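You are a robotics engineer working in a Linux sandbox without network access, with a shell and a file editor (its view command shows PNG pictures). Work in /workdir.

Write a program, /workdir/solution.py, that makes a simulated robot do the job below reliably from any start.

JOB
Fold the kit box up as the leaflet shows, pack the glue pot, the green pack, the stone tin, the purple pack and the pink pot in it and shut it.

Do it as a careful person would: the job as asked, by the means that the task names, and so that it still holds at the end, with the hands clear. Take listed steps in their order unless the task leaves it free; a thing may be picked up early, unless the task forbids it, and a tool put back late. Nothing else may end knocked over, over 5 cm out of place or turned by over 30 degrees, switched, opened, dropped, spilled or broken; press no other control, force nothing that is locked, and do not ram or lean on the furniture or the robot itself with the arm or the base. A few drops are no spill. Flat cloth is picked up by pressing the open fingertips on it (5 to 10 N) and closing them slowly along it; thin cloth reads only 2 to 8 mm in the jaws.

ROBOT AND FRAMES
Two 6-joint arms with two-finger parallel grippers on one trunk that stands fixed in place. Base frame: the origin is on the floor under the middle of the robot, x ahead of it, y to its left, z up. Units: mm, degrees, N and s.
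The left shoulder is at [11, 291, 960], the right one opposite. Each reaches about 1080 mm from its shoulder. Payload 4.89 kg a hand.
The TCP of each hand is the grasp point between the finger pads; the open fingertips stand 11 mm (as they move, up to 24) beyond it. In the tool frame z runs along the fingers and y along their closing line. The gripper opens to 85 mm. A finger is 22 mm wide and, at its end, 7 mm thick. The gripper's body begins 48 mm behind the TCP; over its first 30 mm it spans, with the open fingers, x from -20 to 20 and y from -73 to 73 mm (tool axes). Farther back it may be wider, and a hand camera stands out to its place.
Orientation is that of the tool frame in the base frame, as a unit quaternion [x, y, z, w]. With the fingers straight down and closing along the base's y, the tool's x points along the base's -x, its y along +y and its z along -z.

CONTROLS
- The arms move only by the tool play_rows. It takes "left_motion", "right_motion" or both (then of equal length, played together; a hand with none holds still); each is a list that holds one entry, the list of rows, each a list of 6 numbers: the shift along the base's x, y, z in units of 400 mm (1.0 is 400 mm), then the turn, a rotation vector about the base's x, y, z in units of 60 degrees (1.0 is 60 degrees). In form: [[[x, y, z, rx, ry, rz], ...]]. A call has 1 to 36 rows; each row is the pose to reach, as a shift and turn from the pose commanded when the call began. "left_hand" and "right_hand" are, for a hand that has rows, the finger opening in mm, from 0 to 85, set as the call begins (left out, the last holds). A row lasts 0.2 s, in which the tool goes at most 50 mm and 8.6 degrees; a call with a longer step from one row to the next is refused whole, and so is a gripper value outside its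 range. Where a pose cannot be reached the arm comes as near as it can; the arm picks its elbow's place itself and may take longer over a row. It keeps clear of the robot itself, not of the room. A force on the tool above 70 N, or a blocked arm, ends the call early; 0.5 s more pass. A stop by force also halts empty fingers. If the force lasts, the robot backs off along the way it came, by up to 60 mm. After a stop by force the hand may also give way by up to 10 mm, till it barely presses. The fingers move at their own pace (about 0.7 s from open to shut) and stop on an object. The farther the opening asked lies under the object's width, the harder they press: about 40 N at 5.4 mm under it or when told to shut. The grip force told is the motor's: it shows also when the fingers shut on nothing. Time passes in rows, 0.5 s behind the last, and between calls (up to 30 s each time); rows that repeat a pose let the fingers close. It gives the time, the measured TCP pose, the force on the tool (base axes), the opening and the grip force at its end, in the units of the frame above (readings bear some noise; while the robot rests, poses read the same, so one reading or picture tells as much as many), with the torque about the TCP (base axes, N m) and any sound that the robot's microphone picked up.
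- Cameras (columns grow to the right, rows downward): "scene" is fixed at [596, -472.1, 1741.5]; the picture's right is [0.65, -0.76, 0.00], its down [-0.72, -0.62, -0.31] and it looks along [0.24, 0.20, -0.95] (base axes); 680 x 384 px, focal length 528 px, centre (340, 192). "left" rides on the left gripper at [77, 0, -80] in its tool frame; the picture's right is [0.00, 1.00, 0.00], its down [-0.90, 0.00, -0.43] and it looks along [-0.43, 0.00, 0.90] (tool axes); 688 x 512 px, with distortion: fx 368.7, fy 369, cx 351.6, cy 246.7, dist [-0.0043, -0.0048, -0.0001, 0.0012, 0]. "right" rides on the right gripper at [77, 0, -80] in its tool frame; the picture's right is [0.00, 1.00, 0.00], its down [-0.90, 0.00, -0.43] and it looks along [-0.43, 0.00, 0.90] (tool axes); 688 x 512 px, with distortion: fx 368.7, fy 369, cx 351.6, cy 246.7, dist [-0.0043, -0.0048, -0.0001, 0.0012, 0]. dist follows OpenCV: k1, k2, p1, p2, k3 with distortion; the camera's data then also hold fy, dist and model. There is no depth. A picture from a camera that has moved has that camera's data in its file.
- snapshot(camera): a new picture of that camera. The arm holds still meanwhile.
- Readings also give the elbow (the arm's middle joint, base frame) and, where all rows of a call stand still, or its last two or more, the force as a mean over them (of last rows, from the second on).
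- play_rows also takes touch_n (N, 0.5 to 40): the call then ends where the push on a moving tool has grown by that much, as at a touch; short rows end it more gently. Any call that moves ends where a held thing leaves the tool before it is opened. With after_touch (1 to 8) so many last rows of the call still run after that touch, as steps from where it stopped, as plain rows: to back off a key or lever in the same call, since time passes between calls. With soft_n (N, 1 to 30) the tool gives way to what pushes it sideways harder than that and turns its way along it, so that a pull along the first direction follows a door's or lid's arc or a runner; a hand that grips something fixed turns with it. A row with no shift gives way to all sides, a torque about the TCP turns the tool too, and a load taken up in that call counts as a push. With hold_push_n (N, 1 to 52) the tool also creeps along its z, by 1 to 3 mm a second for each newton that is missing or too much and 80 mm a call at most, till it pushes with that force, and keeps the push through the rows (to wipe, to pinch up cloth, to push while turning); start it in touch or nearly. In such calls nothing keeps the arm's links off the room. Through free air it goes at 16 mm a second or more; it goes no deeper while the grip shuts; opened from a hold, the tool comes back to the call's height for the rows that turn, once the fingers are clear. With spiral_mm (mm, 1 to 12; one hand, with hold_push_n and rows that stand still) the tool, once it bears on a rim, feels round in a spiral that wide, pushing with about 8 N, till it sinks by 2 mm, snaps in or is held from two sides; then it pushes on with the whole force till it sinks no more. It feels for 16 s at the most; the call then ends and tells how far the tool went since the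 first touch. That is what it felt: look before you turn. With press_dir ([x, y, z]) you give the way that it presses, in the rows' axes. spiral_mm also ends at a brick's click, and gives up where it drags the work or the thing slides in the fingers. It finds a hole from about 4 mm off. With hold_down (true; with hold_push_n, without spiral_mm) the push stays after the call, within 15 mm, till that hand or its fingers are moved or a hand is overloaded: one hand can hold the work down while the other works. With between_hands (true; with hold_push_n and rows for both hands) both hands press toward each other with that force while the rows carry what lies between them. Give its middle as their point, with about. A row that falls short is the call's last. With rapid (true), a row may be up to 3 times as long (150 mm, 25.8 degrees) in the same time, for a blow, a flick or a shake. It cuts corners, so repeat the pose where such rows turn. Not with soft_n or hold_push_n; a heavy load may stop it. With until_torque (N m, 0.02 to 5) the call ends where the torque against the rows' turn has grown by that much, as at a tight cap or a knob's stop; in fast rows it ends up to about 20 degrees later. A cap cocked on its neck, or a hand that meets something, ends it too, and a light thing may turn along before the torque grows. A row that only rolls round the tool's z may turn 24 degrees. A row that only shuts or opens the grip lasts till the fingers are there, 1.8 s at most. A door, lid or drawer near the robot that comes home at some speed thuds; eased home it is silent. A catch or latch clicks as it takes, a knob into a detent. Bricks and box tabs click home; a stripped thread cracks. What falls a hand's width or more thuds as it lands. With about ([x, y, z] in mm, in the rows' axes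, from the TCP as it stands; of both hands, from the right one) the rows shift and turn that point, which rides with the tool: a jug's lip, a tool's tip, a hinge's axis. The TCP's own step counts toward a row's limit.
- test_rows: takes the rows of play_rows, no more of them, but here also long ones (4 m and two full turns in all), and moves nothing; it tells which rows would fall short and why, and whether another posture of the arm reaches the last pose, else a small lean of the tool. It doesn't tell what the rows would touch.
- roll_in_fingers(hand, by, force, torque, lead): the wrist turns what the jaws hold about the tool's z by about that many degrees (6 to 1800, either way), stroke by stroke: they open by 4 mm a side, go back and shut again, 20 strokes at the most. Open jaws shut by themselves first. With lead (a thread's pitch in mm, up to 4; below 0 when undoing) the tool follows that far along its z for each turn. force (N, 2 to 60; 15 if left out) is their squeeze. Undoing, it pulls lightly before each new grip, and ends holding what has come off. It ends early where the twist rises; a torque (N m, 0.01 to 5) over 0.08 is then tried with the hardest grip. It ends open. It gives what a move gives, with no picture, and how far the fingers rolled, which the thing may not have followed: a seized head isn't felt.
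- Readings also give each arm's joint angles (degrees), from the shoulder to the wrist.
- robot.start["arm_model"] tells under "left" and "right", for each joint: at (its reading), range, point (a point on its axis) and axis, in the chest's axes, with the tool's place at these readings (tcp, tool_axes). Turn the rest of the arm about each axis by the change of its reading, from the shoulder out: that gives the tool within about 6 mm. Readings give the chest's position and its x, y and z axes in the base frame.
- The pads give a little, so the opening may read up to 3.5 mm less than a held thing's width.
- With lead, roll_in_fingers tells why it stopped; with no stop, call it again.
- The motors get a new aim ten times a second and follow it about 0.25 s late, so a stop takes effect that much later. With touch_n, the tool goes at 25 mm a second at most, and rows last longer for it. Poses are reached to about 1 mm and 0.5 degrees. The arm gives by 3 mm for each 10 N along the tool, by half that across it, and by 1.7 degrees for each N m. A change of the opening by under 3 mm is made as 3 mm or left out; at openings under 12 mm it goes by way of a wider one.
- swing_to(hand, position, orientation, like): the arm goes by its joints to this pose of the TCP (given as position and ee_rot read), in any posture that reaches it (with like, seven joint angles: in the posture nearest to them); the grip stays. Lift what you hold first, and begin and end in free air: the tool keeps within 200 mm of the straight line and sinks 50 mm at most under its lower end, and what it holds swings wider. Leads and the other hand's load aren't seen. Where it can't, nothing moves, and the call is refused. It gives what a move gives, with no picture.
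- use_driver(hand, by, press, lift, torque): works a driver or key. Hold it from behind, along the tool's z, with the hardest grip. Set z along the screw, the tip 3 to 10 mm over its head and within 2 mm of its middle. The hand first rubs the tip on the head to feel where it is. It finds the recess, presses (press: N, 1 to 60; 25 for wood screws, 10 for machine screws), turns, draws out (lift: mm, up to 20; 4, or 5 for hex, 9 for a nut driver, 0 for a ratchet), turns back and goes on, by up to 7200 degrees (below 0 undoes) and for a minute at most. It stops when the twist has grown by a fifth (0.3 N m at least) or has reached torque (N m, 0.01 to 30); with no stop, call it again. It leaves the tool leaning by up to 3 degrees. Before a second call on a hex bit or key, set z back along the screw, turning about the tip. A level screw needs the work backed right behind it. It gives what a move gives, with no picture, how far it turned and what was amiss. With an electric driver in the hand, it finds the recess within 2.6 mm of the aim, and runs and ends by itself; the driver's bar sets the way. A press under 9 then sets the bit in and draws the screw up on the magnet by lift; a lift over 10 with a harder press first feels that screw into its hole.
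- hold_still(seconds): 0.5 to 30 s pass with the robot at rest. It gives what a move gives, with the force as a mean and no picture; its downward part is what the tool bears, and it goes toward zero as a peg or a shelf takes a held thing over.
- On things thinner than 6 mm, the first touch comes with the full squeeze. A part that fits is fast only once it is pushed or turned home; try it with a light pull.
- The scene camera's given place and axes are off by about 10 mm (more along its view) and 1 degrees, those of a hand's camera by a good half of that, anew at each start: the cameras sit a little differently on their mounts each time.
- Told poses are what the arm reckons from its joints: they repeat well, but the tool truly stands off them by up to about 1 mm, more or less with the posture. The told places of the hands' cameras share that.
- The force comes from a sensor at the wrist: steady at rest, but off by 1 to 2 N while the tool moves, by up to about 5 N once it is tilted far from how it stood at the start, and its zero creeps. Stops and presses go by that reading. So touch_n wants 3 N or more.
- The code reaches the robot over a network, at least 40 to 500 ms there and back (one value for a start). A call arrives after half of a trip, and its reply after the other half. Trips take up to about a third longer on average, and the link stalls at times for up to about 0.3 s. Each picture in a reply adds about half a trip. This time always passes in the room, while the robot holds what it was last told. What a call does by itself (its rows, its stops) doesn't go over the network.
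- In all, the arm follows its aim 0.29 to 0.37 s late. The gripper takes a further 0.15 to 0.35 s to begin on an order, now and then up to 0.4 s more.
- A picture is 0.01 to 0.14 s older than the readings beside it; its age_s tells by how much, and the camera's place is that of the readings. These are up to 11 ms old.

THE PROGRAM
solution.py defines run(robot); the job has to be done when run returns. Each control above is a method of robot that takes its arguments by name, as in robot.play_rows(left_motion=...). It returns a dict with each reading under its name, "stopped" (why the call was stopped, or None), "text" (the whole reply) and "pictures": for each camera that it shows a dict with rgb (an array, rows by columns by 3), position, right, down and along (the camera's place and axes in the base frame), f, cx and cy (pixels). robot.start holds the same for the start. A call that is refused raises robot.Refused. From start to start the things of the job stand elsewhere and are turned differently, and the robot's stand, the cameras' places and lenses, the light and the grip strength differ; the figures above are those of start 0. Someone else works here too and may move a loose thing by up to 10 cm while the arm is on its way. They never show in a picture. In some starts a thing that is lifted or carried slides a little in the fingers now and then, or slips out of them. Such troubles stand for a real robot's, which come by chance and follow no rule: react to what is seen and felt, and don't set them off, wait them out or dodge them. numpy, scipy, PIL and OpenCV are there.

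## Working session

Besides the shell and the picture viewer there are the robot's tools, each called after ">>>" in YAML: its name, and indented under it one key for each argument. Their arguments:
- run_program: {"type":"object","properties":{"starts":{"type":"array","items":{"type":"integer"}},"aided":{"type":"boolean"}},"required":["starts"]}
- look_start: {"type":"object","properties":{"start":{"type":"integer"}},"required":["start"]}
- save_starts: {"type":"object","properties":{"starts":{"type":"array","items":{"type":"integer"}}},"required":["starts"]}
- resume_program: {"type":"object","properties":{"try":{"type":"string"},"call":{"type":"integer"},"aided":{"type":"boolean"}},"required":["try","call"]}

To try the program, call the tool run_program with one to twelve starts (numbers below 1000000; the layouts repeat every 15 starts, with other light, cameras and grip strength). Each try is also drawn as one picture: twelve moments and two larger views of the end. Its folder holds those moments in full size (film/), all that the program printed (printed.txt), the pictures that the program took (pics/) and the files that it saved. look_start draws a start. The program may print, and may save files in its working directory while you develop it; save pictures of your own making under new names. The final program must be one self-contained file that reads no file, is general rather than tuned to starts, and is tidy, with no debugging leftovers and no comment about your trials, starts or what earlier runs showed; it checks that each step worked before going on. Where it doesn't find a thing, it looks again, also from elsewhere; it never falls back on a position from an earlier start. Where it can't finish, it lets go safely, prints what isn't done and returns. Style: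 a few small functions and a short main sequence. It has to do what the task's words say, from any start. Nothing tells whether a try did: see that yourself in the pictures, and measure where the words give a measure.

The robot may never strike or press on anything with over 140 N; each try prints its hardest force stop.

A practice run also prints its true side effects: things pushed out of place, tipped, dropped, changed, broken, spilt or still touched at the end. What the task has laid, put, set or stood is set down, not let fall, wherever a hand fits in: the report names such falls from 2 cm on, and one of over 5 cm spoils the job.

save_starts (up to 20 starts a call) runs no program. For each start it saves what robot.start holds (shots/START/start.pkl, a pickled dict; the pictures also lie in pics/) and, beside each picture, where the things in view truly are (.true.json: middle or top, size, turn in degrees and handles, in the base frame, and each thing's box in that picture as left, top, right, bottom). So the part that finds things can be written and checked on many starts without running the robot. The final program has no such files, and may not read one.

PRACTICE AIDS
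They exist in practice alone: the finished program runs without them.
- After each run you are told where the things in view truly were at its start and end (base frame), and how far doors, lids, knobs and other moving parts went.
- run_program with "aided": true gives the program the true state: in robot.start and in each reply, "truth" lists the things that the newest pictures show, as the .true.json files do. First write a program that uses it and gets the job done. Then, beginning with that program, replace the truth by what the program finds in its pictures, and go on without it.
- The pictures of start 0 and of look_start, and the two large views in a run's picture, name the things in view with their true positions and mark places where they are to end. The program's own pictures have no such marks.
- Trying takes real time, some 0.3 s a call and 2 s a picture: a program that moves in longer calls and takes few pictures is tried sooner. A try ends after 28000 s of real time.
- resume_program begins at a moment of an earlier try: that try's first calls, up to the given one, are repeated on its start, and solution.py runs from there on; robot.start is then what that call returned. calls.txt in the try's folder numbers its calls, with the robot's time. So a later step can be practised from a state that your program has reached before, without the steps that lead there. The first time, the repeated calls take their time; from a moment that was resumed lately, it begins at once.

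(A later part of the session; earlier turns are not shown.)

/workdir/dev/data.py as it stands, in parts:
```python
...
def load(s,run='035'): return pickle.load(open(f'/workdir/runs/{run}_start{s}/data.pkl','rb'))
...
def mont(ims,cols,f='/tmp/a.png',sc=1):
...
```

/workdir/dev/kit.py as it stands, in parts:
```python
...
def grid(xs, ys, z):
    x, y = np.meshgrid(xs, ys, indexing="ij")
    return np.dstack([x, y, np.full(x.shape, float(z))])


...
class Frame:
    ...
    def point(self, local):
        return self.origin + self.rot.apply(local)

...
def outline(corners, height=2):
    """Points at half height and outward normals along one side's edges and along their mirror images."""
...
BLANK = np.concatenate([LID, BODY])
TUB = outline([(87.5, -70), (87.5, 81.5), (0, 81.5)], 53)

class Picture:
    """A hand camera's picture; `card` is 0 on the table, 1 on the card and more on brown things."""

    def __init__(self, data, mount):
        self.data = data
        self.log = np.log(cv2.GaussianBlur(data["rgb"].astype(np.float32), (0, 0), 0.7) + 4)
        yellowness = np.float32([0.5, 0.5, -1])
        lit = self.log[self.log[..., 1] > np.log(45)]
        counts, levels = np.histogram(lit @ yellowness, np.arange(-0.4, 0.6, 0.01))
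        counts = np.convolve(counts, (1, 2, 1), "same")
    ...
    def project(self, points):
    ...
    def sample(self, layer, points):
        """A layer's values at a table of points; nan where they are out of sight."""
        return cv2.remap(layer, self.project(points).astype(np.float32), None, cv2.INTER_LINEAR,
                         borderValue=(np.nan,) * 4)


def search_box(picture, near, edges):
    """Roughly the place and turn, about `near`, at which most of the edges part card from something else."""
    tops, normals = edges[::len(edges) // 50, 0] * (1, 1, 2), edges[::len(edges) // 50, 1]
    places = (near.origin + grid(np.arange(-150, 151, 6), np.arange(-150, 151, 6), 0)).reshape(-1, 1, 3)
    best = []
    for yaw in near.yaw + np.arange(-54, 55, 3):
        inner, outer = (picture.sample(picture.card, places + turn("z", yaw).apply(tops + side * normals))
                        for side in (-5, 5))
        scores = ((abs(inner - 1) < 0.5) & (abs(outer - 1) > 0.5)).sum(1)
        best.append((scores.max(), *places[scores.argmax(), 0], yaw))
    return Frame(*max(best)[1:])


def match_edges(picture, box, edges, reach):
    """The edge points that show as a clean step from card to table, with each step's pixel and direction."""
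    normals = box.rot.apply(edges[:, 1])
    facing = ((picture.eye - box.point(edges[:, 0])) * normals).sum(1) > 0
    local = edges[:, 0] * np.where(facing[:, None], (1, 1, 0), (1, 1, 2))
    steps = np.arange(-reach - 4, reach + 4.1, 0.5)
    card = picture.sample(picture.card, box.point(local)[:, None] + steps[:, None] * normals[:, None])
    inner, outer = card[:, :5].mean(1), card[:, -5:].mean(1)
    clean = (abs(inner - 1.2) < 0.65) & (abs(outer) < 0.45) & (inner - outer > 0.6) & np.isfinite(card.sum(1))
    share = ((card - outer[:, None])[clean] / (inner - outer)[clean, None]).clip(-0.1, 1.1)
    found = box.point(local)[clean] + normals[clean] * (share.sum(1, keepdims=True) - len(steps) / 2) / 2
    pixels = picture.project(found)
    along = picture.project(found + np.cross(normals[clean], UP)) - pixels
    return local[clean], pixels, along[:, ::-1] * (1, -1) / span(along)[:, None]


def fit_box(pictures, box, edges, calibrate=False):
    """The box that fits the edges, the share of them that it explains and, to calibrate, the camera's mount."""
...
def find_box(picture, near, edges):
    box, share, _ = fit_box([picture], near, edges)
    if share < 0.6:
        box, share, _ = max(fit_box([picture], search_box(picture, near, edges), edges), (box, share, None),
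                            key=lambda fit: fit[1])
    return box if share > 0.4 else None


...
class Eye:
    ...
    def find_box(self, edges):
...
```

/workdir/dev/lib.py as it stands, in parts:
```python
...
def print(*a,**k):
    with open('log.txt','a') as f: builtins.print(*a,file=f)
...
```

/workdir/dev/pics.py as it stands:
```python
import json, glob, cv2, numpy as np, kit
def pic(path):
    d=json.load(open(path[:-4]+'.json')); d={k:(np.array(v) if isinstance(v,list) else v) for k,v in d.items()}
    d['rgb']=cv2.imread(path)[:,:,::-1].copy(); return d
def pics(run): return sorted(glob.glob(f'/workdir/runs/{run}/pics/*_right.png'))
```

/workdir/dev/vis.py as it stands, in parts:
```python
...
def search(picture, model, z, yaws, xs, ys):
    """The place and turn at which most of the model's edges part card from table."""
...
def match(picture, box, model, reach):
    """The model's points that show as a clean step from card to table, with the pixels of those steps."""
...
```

```bash
cd /workdir/dev; cat > tub.py <<'E'
import re,pickle,sys
from pics import *; from data import mont
def boxpics(run):
    """(picture path, log line, truth pose, state) for each find_box picture"""
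    L=open(f'/workdir/runs/{run}/log.txt').read().split('\n'); out=[]; n=0; pose=None; st=''
    P=pics(run)[1:]; C=[int(l.split()[0]) for l in open(f'/workdir/runs/{run}/calls.txt') if 'snapshot' in l]; assert len(P)==len(C),(len(P),len(C)); P=dict(zip(C,P))
    for l in L:
        m=re.match(r'(\d+) \d+s',l)
        if m:
            n=int(m[1]); a=re.search(r'\| (.*)@([-\d]+),([-\d]+),\d+,([-\d]+)',l)
            if a: pose=[float(a[i]) for i in (2,3,4)]; st=a[1]
        if l.startswith('BOX') or l.startswith('BARE') or l.startswith('ITEM'): out.append((P.get(n+1),l,pose,st))
    return out
def cal(run): return pickle.load(open(f'/workdir/runs/{run}/cal.pkl','rb'))
if __name__=='__main__':
    ims=[]
    for run,i in (('037_start40',-9),('037_start33',-3),('037_start32',-3)):
        o=[x for x in boxpics(run) if x[1].startswith('BOX')][i]; tray,mount,table=cal(run)
        d=pic(o[0]); p=kit.Picture(d,mount); b=kit.Frame(*o[2][:2],table,o[2][2]); im=d['rgb'].copy(); c=np.dstack([np.clip(np.nan_to_num(p.card)*80+60,0,255)]*3).astype(np.uint8)
        for u,v in p.project(b.point(kit.TUB[:,0]*(1,1,2))): cv2.circle(c,(int(u),int(v)),1,(255,0,0),-1)
        for u,v in p.project(b.point(kit.TUB[:,0]*(1,1,0))): cv2.circle(c,(int(u),int(v)),1,(0,0,255),-1)
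        ims+=[im,c]
    mont(ims[::2]+ims[1::2],3,sc=0.95)
E
python3 tub.py
```

```text
(no output)
```

View /tmp/a.png

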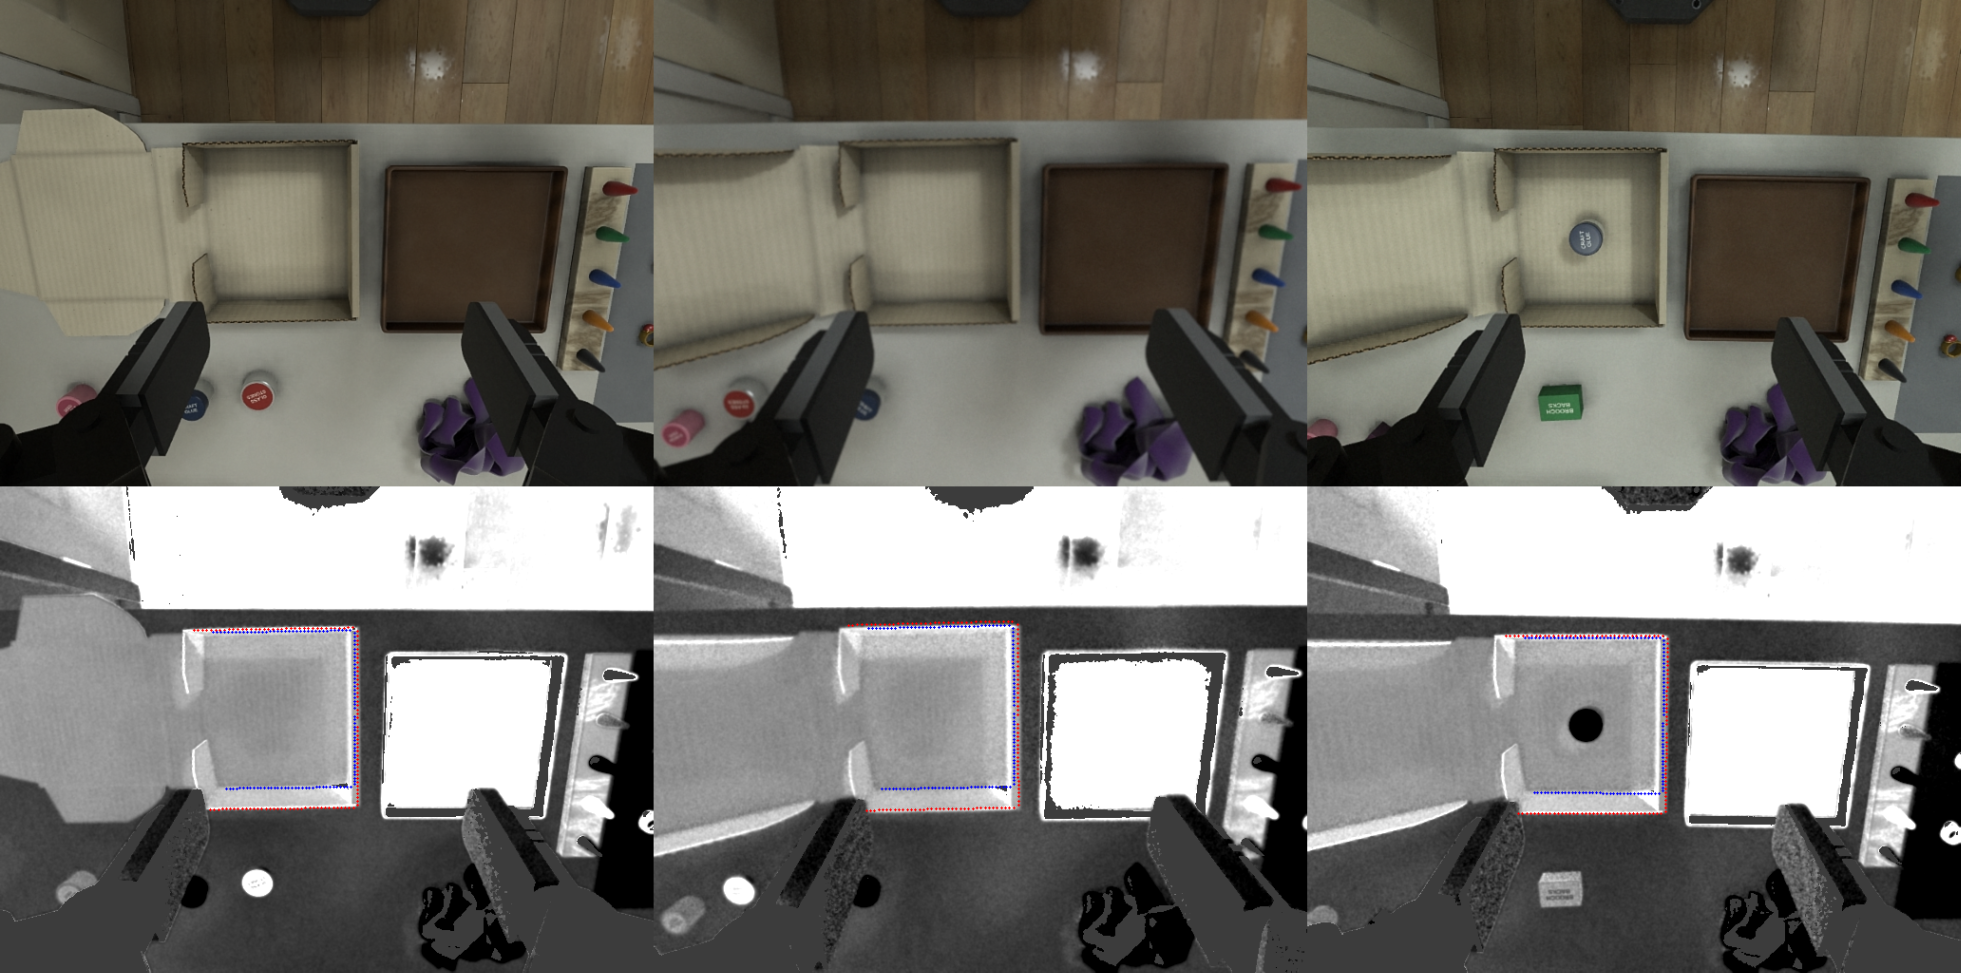

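```bash
cd /workdir; for s in 35 31 34; do echo == $s; n=$(grep -n -m1 "g32/0" runs/037_start$s/log.txt | cut -d: -f1); n=$(grep -n "L\[.*g32/" runs/037_start$s/log.txt | head -1 | cut -d: -f1); sed -n "$((n+2)),$((n+16))p" runs/037_start$s/log.txt | sed 's/RB=[0-9]* //; s/LB=[0-9]* //; s/stopped in row//; s/the held thing left the tool;//' | cut -c1-190 | awk '/BARE|##/{exit} {print}'; done
```

```text
== 35
229 584s L[668.6 -148.1 796.1] F[-3.1 1.3 23.0] g35/10   | RS=84 RF=91 LF=90 FW=90 WT=18 IW=115 @705,-213,741,1,t0
230 586s L[669.1 -143.5 785.8] F[0.8 0.8 8.5] g24/5   | RS=86 RF=90 LF=90 FW=90 WT=36 IW=116 @705,-213,741,1,t0
231 589s L[667.6 -139.5 780.0] F[0.9 -1.8 2.2] g17/1   | RS=87 RF=90 LF=90 FW=90 WT=42 IW=124 @705,-213,741,1,t0
232 590s L[667.5 -135.8 777.8] F[-0.5 2.3 1.5] g8/13  3 (left hand):    | RS=88 RF=90 LF=90 FW=91 WT=53 IW=125 @705,-213,741,1,t0
233 592s L[667.6 -135.6 777.7] F[-2.0 1.3 0.0] g8/27   | RS=88 RF=90 LF=90 FW=90 WT=56 IW=123 @705,-213,741,1,t0
234 594s R[709.0 -255.9 793.2] F[-0.1 -1.6 0.7] g0/35   | RS=88 RF=90 LF=90 FW=90 WT=57 IW=123 @706,-213,742,1,t0
235 597s R[776.5 -133.5 834.7] F[-0.5 -1.4 1.1] g0/35   | RS=88 LS=88 RF=90 LF=90 FW=90 WT=57 IW=122 @706,-213,742,1,t0
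236 598s R[776.2 -134.0 822.1] F[-0.3 -1.6 1.4] g0/36   | RS=88 LS=88 RF=90 LF=90 FW=90 WT=57 IW=122 @706,-214,742,1,t0
237 601s R[776.1 -134.5 819.3] F[3.6 0.1 24.4] g0/36   | RS=88 LS=88 RF=90 LF=90 FW=90 WT=58 IW=122 @706,-214,741,1,t0
238 603s R[776.0 -134.5 819.2] F[2.3 -0.5 32.9] g0/35   | RS=88 LS=88 RF=90 LF=90 FW=90 WT=58 IW=121 @706,-214,741,1,t0
239 606s R[775.9 -134.5 819.1] F[0.9 -0.5 39.6] g0/36   | RS=88 LS=88 RF=90 LF=90 FW=90 WT=60 IW=120 @705,-214,741,1,t0
240 608s R[775.7 -134.7 818.8] F[3.8 0.5 45.3] g0/35   | RS=88 LS=88 RF=90 LF=90 FW=90 WT=63 IW=117 @705,-214,741,1,t0
241 610s R[775.6 -135.1 817.1] F[1.4 -1.2 52.4] g0/36  heard: click, click  | RS=89 LS=89 RF=90 LF=90 FW=90 WT=84 IW=96 @705,-214,741,1,t0
242 613s L[668.4 -136.7 778.1] F[0.6 0.1 0.0] g25/0   | RS=89 LS=89 RF=90 LF=90 FW=90 WT=90 IW=91 @705,-214,741,1,t0
243 615s L[667.8 -136.0 848.5] F[0.0 0.1 -0.8] g25/0   | RS=89 LS=89 RF=90 LF=90 FW=90 WT=90 IW=90 @705,-214,741,1,t0
== 31
251 628s L[670.8 -151.2 794.6] F[-1.6 -8.7 20.7] g48/13   | RS=84 RF=90 LF=90 FW=90 WT=14 IW=111 @704,-212,741,1,t0
252 631s L[670.5 -144.5 789.3] F[-0.9 -1.3 17.7] g33/9   | RS=86 RF=90 LF=90 FW=90 WT=36 IW=116 @704,-212,741,1,t0
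253 634s L[670.4 -139.6 780.1] F[1.1 0.8 4.6] g18/3   | RS=87 RF=90 LF=90 FW=90 WT=40 IW=124 @704,-212,741,1,t0
254 636s L[670.3 -135.5 777.3] F[2.2 -2.5 2.5] g10/3   | RS=88 RF=90 LF=90 FW=90 WT=53 IW=124 @704,-212,741,1,t0
255 638s R[709.0 -256.3 792.1] F[1.7 1.0 -0.7] g0/15   | RS=88 RF=90 LF=90 FW=90 WT=54 IW=123 @704,-212,741,1,t0
256 641s R[778.1 -133.7 832.8] F[0.4 1.1 0.2] g0/15   | RS=88 LS=88 RF=90 LF=90 FW=90 WT=55 IW=123 @704,-212,741,1,t0
257 642s R[778.1 -133.9 821.0] F[0.3 0.6 0.4] g0/14   | RS=88 LS=88 RF=90 LF=90 FW=90 WT=55 IW=122 @704,-212,741,1,t0
258 644s R[778.1 -134.7 817.6] F[-0.2 1.3 3.6] g0/15  7 (left hand):   heard: click, click  | RS=89 LS=89 RF=90 LF=90 FW=90 WT=84 IW=96 @704,-212,741,1,t0
259 647s L[669.5 -134.6 776.9] F[0.6 -0.7 0.3] g25/0   | RS=89 LS=89 RF=90 LF=90 FW=90 WT=83 IW=96 @704,-212,741,1,t0
260 649s L[669.4 -134.5 847.0] F[0.1 -0.7 0.3] g26/0   | 
261 651s R[781.8 -133.5 860.5] F[0.7 0.6 -0.2] g0/15   | 
262 653s R[778.8 -271.1 871.3] F[0.7 0.9 -0.1] g0/15   | RS=89 LS=89 RF=90 LF=90 FW=90 WT=83 IW=96 @704,-212,741,1,t0
263 657s L[558.2 291.1 961.4] F[0.2 -0.5 0.8] g25/0   | RS=89 LS=89 LF=90 FW=90 WT=83 IW=96 @704,-212,741,1,t0
264 658s R[779.2 -271.4 940.8] F[0.6 0.9 -0.2] g0/14   | 
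265 661s R[759.9 -114.8 1024.3] F[0.8 0.4 0.2] g85/0   | RS=89 LS=89 RF=90 LF=90 FW=90 WT=83 IW=96 @704,-212,741,1,t0
== 34
250 709s L[666.2 -148.1 795.3] F[-6.2 5.3 23.5] g35/12   | RS=85 RF=91 LF=91 FW=90 WT=21 IW=114 @702,-213,741,1,t0
251 712s L[665.8 -144.8 780.2] F[-1.2 -1.0 0.3] g26/6  7 (left hand):    | RS=87 RF=90 LF=90 FW=90 WT=26 IW=127 @702,-213,741,1,t0
252 713s L[665.6 -144.1 780.4] F[-0.4 -1.9 1.1] g25/3   | RS=87 RF=90 LF=90 FW=90 WT=28 IW=126 @703,-213,741,1,t0
253 717s L[665.7 -140.9 778.0] F[-1.2 -1.6 -0.5] g18/0   | RS=88 RF=90 LF=90 FW=90 WT=40 IW=124 @703,-213,741,1,t0
254 720s L[665.5 -136.2 777.1] F[0.2 2.0 0.9] g8/6   | RS=88 RF=90 LF=90 FW=90 WT=56 IW=123 @703,-213,741,1,t0
255 722s R[706.6 -257.1 792.1] F[1.3 -0.6 -0.6] g0/25   | RS=88 RF=90 LF=90 FW=90 WT=57 IW=122 @703,-214,741,1,t0
256 725s R[773.9 -134.9 832.9] F[-0.4 -2.8 0.8] g0/25   | RS=88 LS=88 RF=90 LF=90 FW=90 WT=58 IW=122 @703,-214,741,1,t0
257 727s R[774.0 -135.4 821.6] F[-0.3 -2.4 0.7] g0/25   | 
258 730s R[773.9 -135.8 817.6] F[2.5 -1.9 25.3] g0/25   | RS=88 LS=88 RF=90 LF=90 FW=90 WT=70 IW=110 @703,-214,741,1,t0
259 732s R[773.7 -136.2 816.1] F[1.8 -1.9 31.0] g0/24  heard: click, click  | RS=89 LS=89 RF=90 LF=90 FW=90 WT=84 IW=97 @703,-214,741,1,t0
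260 735s L[665.8 -136.3 776.9] F[-0.2 -0.1 -0.9] g26/0   | RS=89 LS=89 RF=90 LF=90 FW=90 WT=84 IW=96 @703,-214,741,1,t0
261 737s L[665.8 -136.1 846.7] F[-0.5 -1.1 -1.0] g26/0   | 
262 740s R[776.9 -134.5 846.6] F[-0.5 -2.2 -0.2] g0/25   | RS=89 LS=89 RF=90 LF=90 FW=90 WT=83 IW=96 @703,-214,741,1,t0
263 742s R[776.6 -271.8 870.9] F[-0.3 -2.0 0.0] g0/25   | RS=89 LS=89 RF=90 LF=90 FW=90 WT=83 IW=96 @703,-214,741,1,t0
264 746s L[560.3 289.7 960.9] F[-0.7 -0.7 -0.7] g26/0   | RS=89 LS=89 LF=90 FW=90 WT=83 IW=96 @703,-214,741,1,t0
```

```bash
cd /workdir/dev; python3 - <<'E'
from tub import *
np.set_printoptions(precision=1,suppress=True,linewidth=200)
for s in (30,33,35,40,44):
    run=f'037_start{s}'; tray,mount,table=cal(run); o=[x for x in boxpics(run) if x[1].startswith('BOX')]
    k=max(i for i,x in enumerate(o) if x[1].startswith('BOX 136')); est=[float(v) for v in re.search(r'\[(.*?)\]',o[k][1])[1].split()]
    p=kit.Picture(pic(o[k+1][0]),mount); b=kit.Frame(*est[:2],table,est[2])
    E=kit.TUB; N=b.rot.apply(E[:,1]); st=np.arange(-8,8.1,1)
    c=p.sample(p.card,b.point(E[:,0]*(1,1,2))[:,None]+st[:,None]*N[:,None])
    for nm,sel in (('far',E[:,1,0]>.5),('near',E[:,1,0]<-.5),('front',E[:,1,1]>.5)): print(s,nm.ljust(5),np.nanmedian(c[sel],0))
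E
```

```text
30 far   [2.3 2.3 2.3 2.3 2.3 2.4 2.4 2.5 2.  1.1 0.4 0.1 0.  0.  0.  0.  0. ]
30 near  [1.4 1.4 1.6 1.8 2.  2.2 2.5 2.8 1.8 0.8 0.2 0.1 0.1 0.1 0.1 0.1 0. ]
30 front [ 2.5  2.1  1.5  1.3  1.2  1.2  1.2  1.1  0.9  0.6  0.2  0.  -0.1 -0.1 -0.1 -0.1 -0.1]
33 far   [1.6 1.6 1.6 1.6 1.6 1.7 1.8 1.7 1.3 0.7 0.4 0.2 0.2 0.2 0.2 0.2 0.1]
33 near  [ 1.7  1.8  2.   2.   2.1  2.2  2.4  2.4  1.5  0.6  0.1 -0.1 -0.1 -0.1 -0.1 -0.1 -0.1]
33 front [ 2.2  1.9  1.6  1.4  1.4  1.4  1.3  1.2  1.   0.8  0.4  0.1  0.   0.  -0.   0.   0. ]
35 far   [1.9 1.9 1.9 1.9 2.  2.2 2.2 1.4 0.6 0.3 0.1 0.1 0.  0.  0.  0.  0. ]
35 near  [ 1.4  1.4  1.4  1.5  1.7  1.9  2.2  2.6  2.6  1.3  0.4  0.  -0.  -0.  -0.  -0.  -0. ]
35 front [ 2.2  1.7  1.4  1.2  1.2  1.2  1.2  1.1  0.9  0.5  0.2  0.  -0.  -0.  -0.  -0.1 -0. ]
40 far   [1.8 1.8 1.7 1.7 1.8 1.8 2.3 2.5 1.7 0.6 0.2 0.1 0.1 0.1 0.1 0.1 0.1]
40 near  [ 1.5  1.5  1.6  1.8  1.8  1.9  2.1  2.6  2.9  1.4  0.3 -0.  -0.1 -0.1 -0.  -0.  -0. ]
40 front [2.4 1.9 1.4 1.3 1.3 1.3 1.3 1.1 0.9 0.5 0.2 0.1 0.  0.  0.  0.  0. ]
44 far   [2.  2.  1.9 2.  2.  2.1 2.2 2.2 1.4 0.6 0.3 0.2 0.1 0.1 0.1 0.1 0.1]
44 near  [ 1.5  1.6  1.8  1.9  1.9  2.   2.3  2.7  2.   0.8  0.2  0.  -0.   0.   0.   0.   0. ]
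44 front [2.5 2.1 1.5 1.4 1.3 1.4 1.3 1.2 1.  0.7 0.4 0.1 0.1 0.1 0.  0.  0.1]
```

```bash
cd /workdir/dev; python3 - <<'E'
s=open('kit.py').read()
def rep(a,b,n=1):
    global s
    assert s.count(a)==n,(s.count(a),a)
    s=s.replace(a,b)
rep('''TUB = outline([(87.5, -70), (87.5, 81.5), (0, 81.5)], 53)''','''TUB = outline([(88.5, -70), (88.5, 82.4), (0, 82.4)], 53)''')
rep('''"""A hand camera's picture; `card` is 0 on the table, 1 on the card and more on brown things."""''',
'''"""A hand camera's picture; `card` is 0 on the table, 1 on flat card, 2 on its walls and more on brown things."""''')
rep('''        scores = ((abs(inner - 1) < 0.5) & (abs(outer - 1) > 0.5)).sum(1)''','''        scores = ((abs(inner - 1.5) < 1) & (abs(outer - 1.5) > 1)).sum(1)''')
rep('''steps[:, None] * normals[:, None])
''','''steps[:, None] * normals[:, None]).clip(max=1.3)
''')
rep('''    clean = (abs(inner - 1.2) < 0.65) & (abs(outer) < 0.45) & (inner - outer > 0.6)''','''    clean = (inner > 0.55) & (abs(outer) < 0.45) & (inner - outer > 0.6)''')
open('kit.py','w').write(s)
E
cat > t8.py <<'E'
from tub import *
import time
rng=np.random.default_rng(int(sys.argv[1]))
for run in sys.argv[2:]:
    tray,mount,table=cal(run); o=[x for x in boxpics(run) if x[1].startswith('BOX')]
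    k=max(i for i,x in enumerate(o) if x[1].startswith('BOX 136')); e0=np.array([float(v) for v in re.search(r'err \[(.*?)\]',o[k][1])[1].split()])
    out=[]
    for i,x in enumerate(o):
        if i<k-1 and i not in (0,1,5): continue
        E=kit.TUB if i>k else kit.LID; p=kit.Picture(pic(x[0]),mount); t=np.array(x[2])
        for d in ((0,0,0),(*rng.uniform(-70,70,2),rng.uniform(-20,20))):
            b=kit.find_box(p,kit.Frame(*(t[:2]+d[:2]),table,t[2]+d[2]),E)
            out.append(('T' if i>k else 'L')+('none' if b is None else '%.0f,%.0f,%.0f/%.0f'%(*(np.r_[b.origin[:2],b.yaw]-t-e0),100*kit.fit_box([p],b,E)[1])))
    print(run,' '.join(a if a==b else a+'~'+b for a,b in zip(out[::2],out[1::2])).replace('-0','0'),flush=True)
E
(python3 t8.py 0 037_start3{0,1,2,3} & python3 t8.py 1 037_start{34,35,40,44}; wait)
```

```text
037_start34 L0,-1,0/98 L0,-1,0/79 L0,-1,0/74 L-1,-1,0/76 L0,0,0/76 T0,0,-1/97 T0,-1,-1/96 T1,-1,-1/91 T2,-1,0/81 T0,-1,-1/96 T1,-1,-1/85 T2,-1,0/81 T0,-1,-1/96 T1,-1,0/86 T2,-1,0/81
037_start30 L0,0,0/99 L0,-1,0/79 L1,0,0/77~L1,1,0/77 L0,0,1/79 L0,0,0/76 T0,0,0/97 T0,0,0/98 T1,0,0/84 Tnone T0,0,0/97 T0,-1,0/97 T0,0,0/98 T0,0,0/85~Tnone Tnone T0,0,0/97 T0,0,0/97 T0,-1,1/91 Tnone
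037_start31 L-1,0,0/98 L0,0,0/78 L0,0,0/76 L1,0,0/78 L0,0,0/76 T0,0,0/100 T1,0,0/84 Tnone T0,0,0/100 T0,0,0/100
037_start35 L1,0,0/99~L1,0,0/99 L0,0,0/74 L0,0,0/74 L1,0,0/76 L0,0,0/73 T-1,0,0/99 T0,-1,0/70 T-1,-1,0/100 T-1,-1,0/70 Tnone T-1,0,0/100 T-1,-1,0/70 T-1,-1,0/99 T-1,-1,0/70 T-1,0,0/100 T0,-1,1/72 Tnone T-1,0,0/100 T0,-1,0/72 Tnone T-1,-1,0/99 T0,-1,0/72 T-1,-1,-1/100 T-1,-1,-1/100 T0,-2,0/80 Tnone
037_start32 L0,0,0/99 L0,0,0/82 L-1,0,0/75 L0,-1,0/76 L0,0,0/74 T-1,0,0/97 T0,0,0/98 T-1,0,0/97 T0,-1,0/97 T-1,0,0/96 T0,0,0/71 T-1,0,0/97 T0,0,0/70~Tnone Tnone
037_start40 L0,0,0/99~L0,1,0/99 L0,0,0/81 L0,1,0/75 L0,0,0/76 L0,0,0/75 T-1,0,0/98 T0,0,0/84 Tnone T-1,0,0/98 T0,0,0/83 Tnone T-1,0,0/95 T0,0,0/84 Tnone
037_start33 L1,-1,0/54 L0,0,0/73 L0,0,0/74 L-1,-1,0/75 L0,0,0/74 T0,0,1/97 T0,0,1/100 T0,0,1/98 T0,-1,1/78 Tnone T0,0,1/99 T0,0,0/99 T1,-1,0/81 Tnone T1,0,0/100 T1,0,0/100 T1,-1,0/86 Tnone
037_start44 L1,-1,-1/52 L1,0,0/65 L1,0,0/72 L0,0,0/69 L0,0,0/71 T0,0,1/95 T0,-1,1/99~T1,-1,1/99 T0,0,1/96 T1,0,1/98 Tnone T0,0,1/97 T0,0,1/97 Tnone T0,0,0/94 T0,0,1/99 T0,0,1/94 T0,0,1/99 Tnone T0,0,1/95 T1,0,1/100 Tnone T0,0,0/95 T1,0,1/100 Tnone
```

```bash
cd /workdir/dev; cat > bare.py <<'E'
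from tub import *
np.set_printoptions(precision=2,suppress=True,linewidth=200)
ims=[]
for run in sys.argv[1:]:
    tray,mount,table=cal(run); b=None; out=[]
    for x in boxpics(run):
        m=re.match(r'BOX \d+ \[(.*?)\]',x[1])
        if m: e=[float(v) for v in m[1].split()]; b=kit.Frame(*e[:2],table,e[2])
        if x[1].startswith('BARE'):
            m=re.match(r'BARE (\(.*\)) (True|False)',x[1]); pts=eval(m[1]); d=pic(x[0]); p=kit.Picture(d,mount)
            P=b.point(pts)[:,None]+kit.grid((-1,0,1),(-8,-4,0,4,8),0).reshape(-1,3); c=p.sample(p.card,P)
            out.append(f"{pts[0][:2]}{m[2][0]}{np.nanmedian(c,1)}".replace(' ',''))
            if m[2]=='False':
                im=d['rgb'].copy(); cc=np.dstack([np.clip(np.nan_to_num(p.card)*80+60,0,255)]*3).astype(np.uint8)
                for u,v in p.project(P.reshape(-1,3)): cv2.circle(cc,(int(u),int(v)),1,(255,0,0),-1)
                ims+=[im,cc]
    print(run,' '.join(out))
if ims: mont(ims[:4],4,sc=0.7)
E
python3 bare.py 037_start{31,30,32,33,35,44}
```

```text
037_start31 (120,0)T[0.28] (-120,0)T[3.16] (87,-112)T[0.3-0.16] (87,112)T[-0.07-0.07] (0,172)T[0.08] (0,134)T[0.04] (0,97)T[0.15] (0,-322)F[1.01] (0,-322)F[0.46] (0,-322)F[0.4]
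037_start30 (120,0)T[-0.02] (-120,0)T[3.34] (87,-112)T[-0.05-0.12] (87,112)T[-0.05-0.03] (0,172)T[-0.01] (0,134)T[-0.06] (0,97)F[1.22] (0,97)T[-0.06] (0,-322)T[0.02] (112,-225)F[0.97] (112,-225)T[-0.08] (-112,-225)T[2.28] (0,-285)F[1.12] (0,-285)T[0.23]
037_start32 (120,0)T[0.09] (-120,0)T[3.79] (87,-112)T[0.17-0.04] (87,112)T[-0.060.01] (0,172)T[-0.03] (0,134)T[-0.04] (0,97)T[0.08] (0,-322)T[0.17] (112,-225)T[-0.01] (-112,-225)T[3.71] (0,-285)T[0.39]
037_start33 (120,0)T[0.17] (-120,0)T[3.25] (87,-112)T[0.22-0.18] (87,112)T[-0.1-0.09] (0,172)T[0.01] (0,134)T[-0.12] (0,97)T[-0.01] (0,-322)T[0.32] (112,-225)T[-0.12] (-112,-225)F[1.04] (-112,-225)T[0.21] (0,-285)F[1.18] (0,-285)T[0.5]
037_start35 (120,0)T[0.08] (-120,0)T[3.4] (87,-112)T[0.04-0.18] (87,112)T[-0.05-0.07] (0,172)T[-0.06] (0,134)T[-0.08] (0,97)T[-0.1] (0,-322)T[0.14] (112,-225)F[0.95] (112,-225)T[-0.08] (-112,-225)T[-0.15] (0,-285)F[1.05] (0,-285)F[1.06] (0,-285)T[0.39]
037_start44 (120,0)T[0.06] (-120,0)T[0.04] (87,-112)T[0.04-0.16] (87,112)T[-0.070.03] (0,172)T[0.01] (0,134)T[0.03] (0,97)T[-0.01] (0,-322)T[0.17] (112,-225)F[0.95] (112,-225)F[0.94] (112,-225)T[-0.06] (-112,-225)F[0.96] (-112,-225)F[0.95] (-112,-225)F[0.95]
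```

View /tmp/a.png

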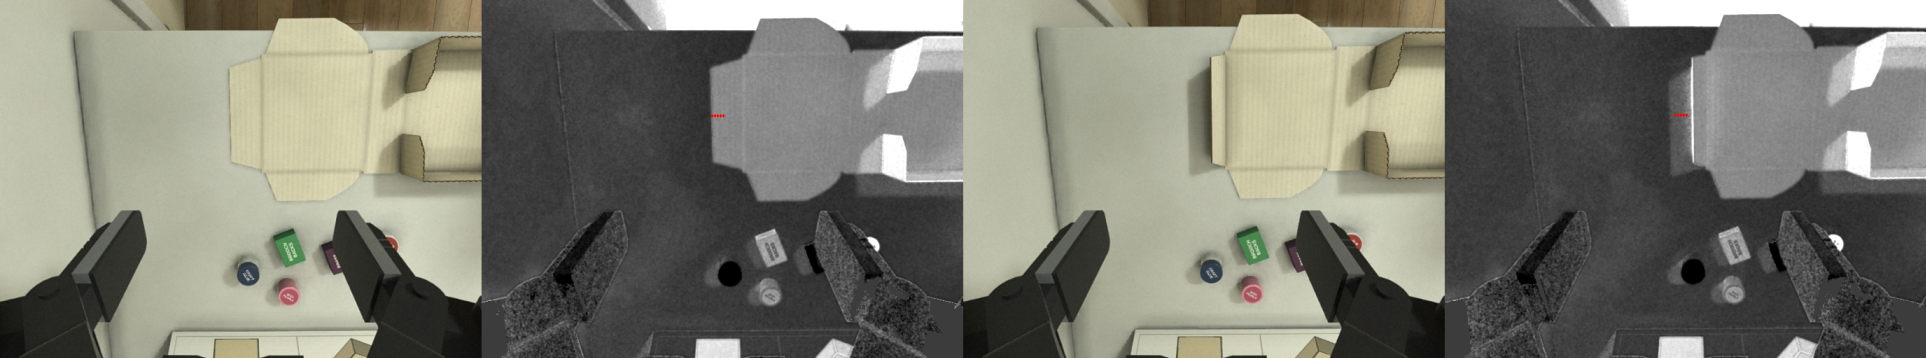

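```bash
cd /workdir; n=$(grep -n "L\[.*g32/" runs/037_start30/log.txt | head -1 | cut -d: -f1); sed -n "$((n-5)),$((n+48))p" runs/037_start30/log.txt | sed 's/RB=[0-9]* //; s/LB=[0-9]* //; s/stopped in row//; s/the held thing left the tool;//' | cut -c1-170; grep -B12 -m1 "Trouble in the step 'raise the front" runs/037_start44/log.txt | cut -c1-150
```

```text
243 595s R[728.5 -361.4 970.3] F[0.0 0.0 -0.5] g85/0   | RS=84 LS=83 @706,-214,741,2,t0
244 600s R[706.6 -258.2 840.1] F[0.9 -0.7 -0.2] g0/16   | RS=84 LS=83 RF=82 LF=82 FW=48 IW=83 @706,-214,741,2,t0
245 601s R[706.9 -258.3 782.5] F[0.8 -0.3 -0.1] g0/17   | 
246 602s R[707.1 -258.3 768.3] F[-0.3 -0.3 2.2] g0/10   | 
247 605s R[706.7 -258.6 767.7] F[-3.7 3.9 45.4] g0/10   | 
248 610s L[664.7 -62.2 860.3] F[-1.8 -1.5 0.4] g32/0   | RS=84 LS=83 RF=82 FW=48 IW=83 @706,-214,741,2,t0
249 611s L[665.1 -62.1 836.0] F[-1.7 -2.2 0.9] g32/0   | 
250 617s L[669.5 -150.3 787.3] F[1.2 -4.1 9.7] g33/3   | RS=85 RF=90 LF=90 FW=90 WT=19 IW=121 @706,-214,741,3,t0
251 620s L[669.3 -146.2 779.9] F[2.4 -3.8 0.5] g25/2   | RS=87 RF=90 LF=90 FW=90 WT=34 IW=121 @706,-214,741,3,t0
252 621s L[668.8 -143.5 778.9] F[0.9 0.4 0.8] g19/4  1 (left hand):    | RS=87 RF=90 LF=90 FW=90 WT=38 IW=125 @706,-214,741,3,t0
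253 623s L[667.0 -143.1 778.4] F[1.5 0.5 2.1] g18/2  6 (left hand):    | RS=87 RF=90 LF=90 FW=90 WT=40 IW=124 @706,-214,741,3,t0
254 624s L[667.2 -142.0 777.9] F[-0.7 -2.6 2.5] g18/1   | RS=88 RF=90 LF=90 FW=90 WT=40 IW=125 @706,-214,741,3,t0
255 627s L[667.0 -139.0 775.4] F[1.0 -1.4 1.7] g10/3  7 (left hand):    | RS=88 RF=90 LF=90 FW=90 WT=53 IW=123 @706,-214,741,3,t0
256 628s L[666.7 -138.9 775.6] F[1.5 -3.1 1.3] g10/2  1 (left hand):    | RS=88 RF=90 LF=90 FW=90 WT=54 IW=123 @706,-214,741,3,t0
257 630s L[666.5 -137.2 775.4] F[0.4 -4.3 -0.8] g10/2   | RS=88 RF=90 LF=90 FW=91 WT=55 IW=124 @706,-214,741,3,t0
258 632s R[710.6 -257.6 791.9] F[0.1 -0.8 -1.1] g0/16   | RS=88 RF=90 LF=90 FW=90 WT=54 IW=122 @707,-212,741,2,t0
259 634s R[775.7 -133.4 832.9] F[-1.2 -0.8 1.2] g0/16   | RS=88 LS=88 RF=90 LF=90 FW=90 WT=54 IW=122 @707,-212,741,2,t0
260 636s R[775.6 -133.3 821.0] F[-0.6 -0.9 0.8] g0/16   | 
261 638s R[775.5 -134.1 816.9] F[2.9 0.4 24.6] g0/16   | RS=89 LS=89 RF=90 LF=90 FW=90 WT=71 IW=108 @707,-212,741,2,t0
262 640s R[775.5 -134.1 816.8] F[2.1 -0.1 30.9] g0/16   | 
263 643s R[775.5 -134.2 816.8] F[3.6 1.7 37.3] g0/16   | 
264 645s R[775.5 -134.2 816.7] F[2.1 1.5 46.0] g0/16   | 
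265 648s R[775.4 -134.2 816.7] F[3.0 2.0 52.5] g0/17   | 
266 650s R[775.4 -134.3 816.7] F[3.2 2.0 52.2] g0/15   | 
267 653s R[775.4 -134.3 816.7] F[2.9 1.9 52.1] g0/16   | 
268 655s L[666.6 -136.5 777.1] F[0.2 -0.5 0.3] g25/0   | 
269 657s L[667.4 -136.6 847.3] F[0.7 -0.4 0.4] g25/0   | 
270 659s R[774.6 -133.8 837.3] F[-0.5 -1.2 0.4] g0/16   | RS=89 LS=89 RF=87 LF=87 FW=52 WT=37 IW=79 @707,-213,741,2,t0
271 662s R[781.3 -269.3 871.3] F[-0.7 -0.4 0.9] g0/16   | RS=89 LS=89 RF=87 LF=87 FW=52 WT=37 IW=79 @707,-213,741,2,t0
272 666s L[559.3 290.5 960.2] F[-0.1 -0.5 -0.2] g25/0   | RS=89 LS=89 LF=87 FW=52 IW=79 @707,-213,741,2,t0
273 668s R[780.8 -269.9 940.5] F[-1.1 -0.9 0.3] g0/16   | RS=89 LS=89 LF=87 FW=52 WT=37 IW=79 @707,-213,741,2,t0
274 672s R[756.7 -116.5 1024.2] F[0.1 -0.4 -0.1] g85/0   | RS=89 LS=89 RF=87 LF=87 FW=52 WT=37 IW=79 @707,-213,741,2,t0
BARE ((0, 97, 0),) False RS=89 LS=89 RF=87 LF=87 FW=52 WT=37 IW=79 @707,-213,741,2,t0
276 675s R[767.3 -361.5 1024.1] F[0.1 -0.1 0.5] g85/0   | LS=89 @707,-213,741,2,t0
BOX 136 [706.7 -212.1 2.4] err [-0.1 1.0 -0.0] share 0.80
278 676s R[727.8 -360.9 971.5] F[0.3 -0.1 0.5] g85/0   | RS=89 LS=89 @707,-213,741,2,t0
279 681s R[707.9 -257.7 840.2] F[0.6 -0.1 -0.2] g0/16   | RS=89 LS=89 RF=87 LF=87 FW=52 IW=79 @707,-213,741,2,t0
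280 682s R[707.9 -256.6 783.5] F[0.7 -0.7 0.2] g0/16   | 
281 684s R[707.9 -256.7 768.8] F[1.1 -0.2 -0.1] g0/16   | 
282 686s R[707.5 -256.9 767.6] F[-2.3 4.3 45.3] g0/10   | 
283 690s L[664.6 -59.5 860.7] F[-1.5 -1.3 0.8] g32/0   | RS=89 LS=89 RF=87 FW=52 WT=37 IW=79 @707,-213,741,2,t0
284 691s L[664.6 -59.8 835.2] F[-1.5 -1.7 0.6] g32/0   | 
285 698s L[668.7 -146.8 782.0] F[-0.2 -0.5 1.8] g32/0   | RS=88 RF=89 LF=89 FW=88 WT=47 IW=101 @707,-213,741,3,t0
286 700s L[668.7 -143.2 779.5] F[0.1 -1.6 0.7] g24/0   | RS=89 RF=90 LF=90 FW=89 WT=49 IW=110 @707,-213,741,3,t0
287 703s L[667.8 -139.4 777.3] F[-0.4 -2.1 0.3] g18/0   | RS=89 RF=90 LF=90 FW=90 WT=52 IW=117 @707,-213,741,3,t0
288 705s L[667.9 -135.6 776.2] F[-0.7 -3.0 -0.8] g10/1   | RS=89 RF=90 LF=90 FW=90 WT=57 IW=123 @707,-213,741,3,t0
289 708s R[711.4 -256.0 792.1] F[0.6 -1.0 -0.8] g0/16   | RS=89 RF=90 LF=90 FW=90 WT=57 IW=121 @707,-211,741,2,t0
290 710s R[777.1 -131.7 832.3] F[-0.5 -1.1 1.1] g0/16   | RS=89 LS=89 RF=90 LF=90 FW=90 WT=57 IW=121 @707,-211,741,2,t0
291 712s R[777.0 -132.3 820.7] F[-0.3 -0.9 1.4] g0/16   | 
292 714s R[776.9 -133.4 816.2] F[3.2 -0.4 26.0] g0/16  heard: click, click  | RS=89 LS=89 RF=90 LF=90 FW=90 WT=84 IW=96 @707,-211,741,2,t0
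293 717s L[668.5 -135.2 776.4] F[0.0 -0.1 0.0] g25/0   | 
294 719s L[667.9 -135.3 846.8] F[0.0 0.0 0.1] g25/0   | 
295 721s R[776.1 -132.9 848.9] F[-0.6 -1.2 0.7] g0/16   | RS=89 LS=89 RF=90 LF=90 FW=90 WT=83 IW=96 @707,-211,741,2,t0
296 723s R[782.7 -269.1 870.3] F[-0.1 -0.6 1.2] g0/16   | RS=89 LS=89 RF=90 LF=90 FW=90 WT=83 IW=96 @707,-211,741,2,t0
407 1153s L[737.7 -52.4 815.7] F[-0.9 -0.7 -0.5] g0/20   | RS=83 LS=83 LF=83 RB=84 LB=84 FW=32 IW=82 @717,-214,741,-6,t0
408 1155s L[737.6 -54.4 792.9] F[-0.5 -0.5 -0.7] g0/20   | 
409 1156s L[737.8 -54.4 781.3] F[-0.6 -0.5 -0.1] g0/20   | 
410 1158s L[737.9 -54.3 764.3] F[-0.4 -0.7 -0.3] g0/20   | 
411 1160s L[735.9 -64.3 764.1] F[-0.4 0.0 -0.4] g0/20   | LS=83 RF=82 LF=83 RB=84 LB=84 FW=32 IW=82 @717,-214,741,-6,t0
412 1161s L[735.8 -66.2 764.1] F[0.1 -0.2 -0.8] g0/20   | 
413 1162s L[736.1 -68.4 764.4] F[0.0 -0.3 -0.3] g0/20   | 
414 1164s L[736.1 -70.3 764.0] F[-0.4 -0.1 -0.3] g0/20   | 
415 1165s L[735.5 -72.6 764.7] F[-0.3 -0.2 -0.9] g0/20   | 
416 1166s L[735.4 -74.2 764.8] F[0.0 1.7 0.0] g0/28   | LS=83 RF=82 LF=83 RB=84 LB=84 FW=33 IW=82 @717,-214,741,-6,t0
417 1172s L[732.9 -95.4 790.6] F[0.1 0.9 -1.3] g0/28   | LS=83 RF=85 LF=84 RB=84 LB=84 FW=62 IW=83 @717,-214,741,-6,t0
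418 1174s L[737.6 -53.0 815.5] F[-0.2 -0.6 -0.1] g0/20   | RS=83 LS=83 LF=83 RB=84 LB=84 FW=33 IW=82 @717,-214,741,-6,t0
## Trouble in the step 'raise the front wall': the finger does not catch the flap's edge
```

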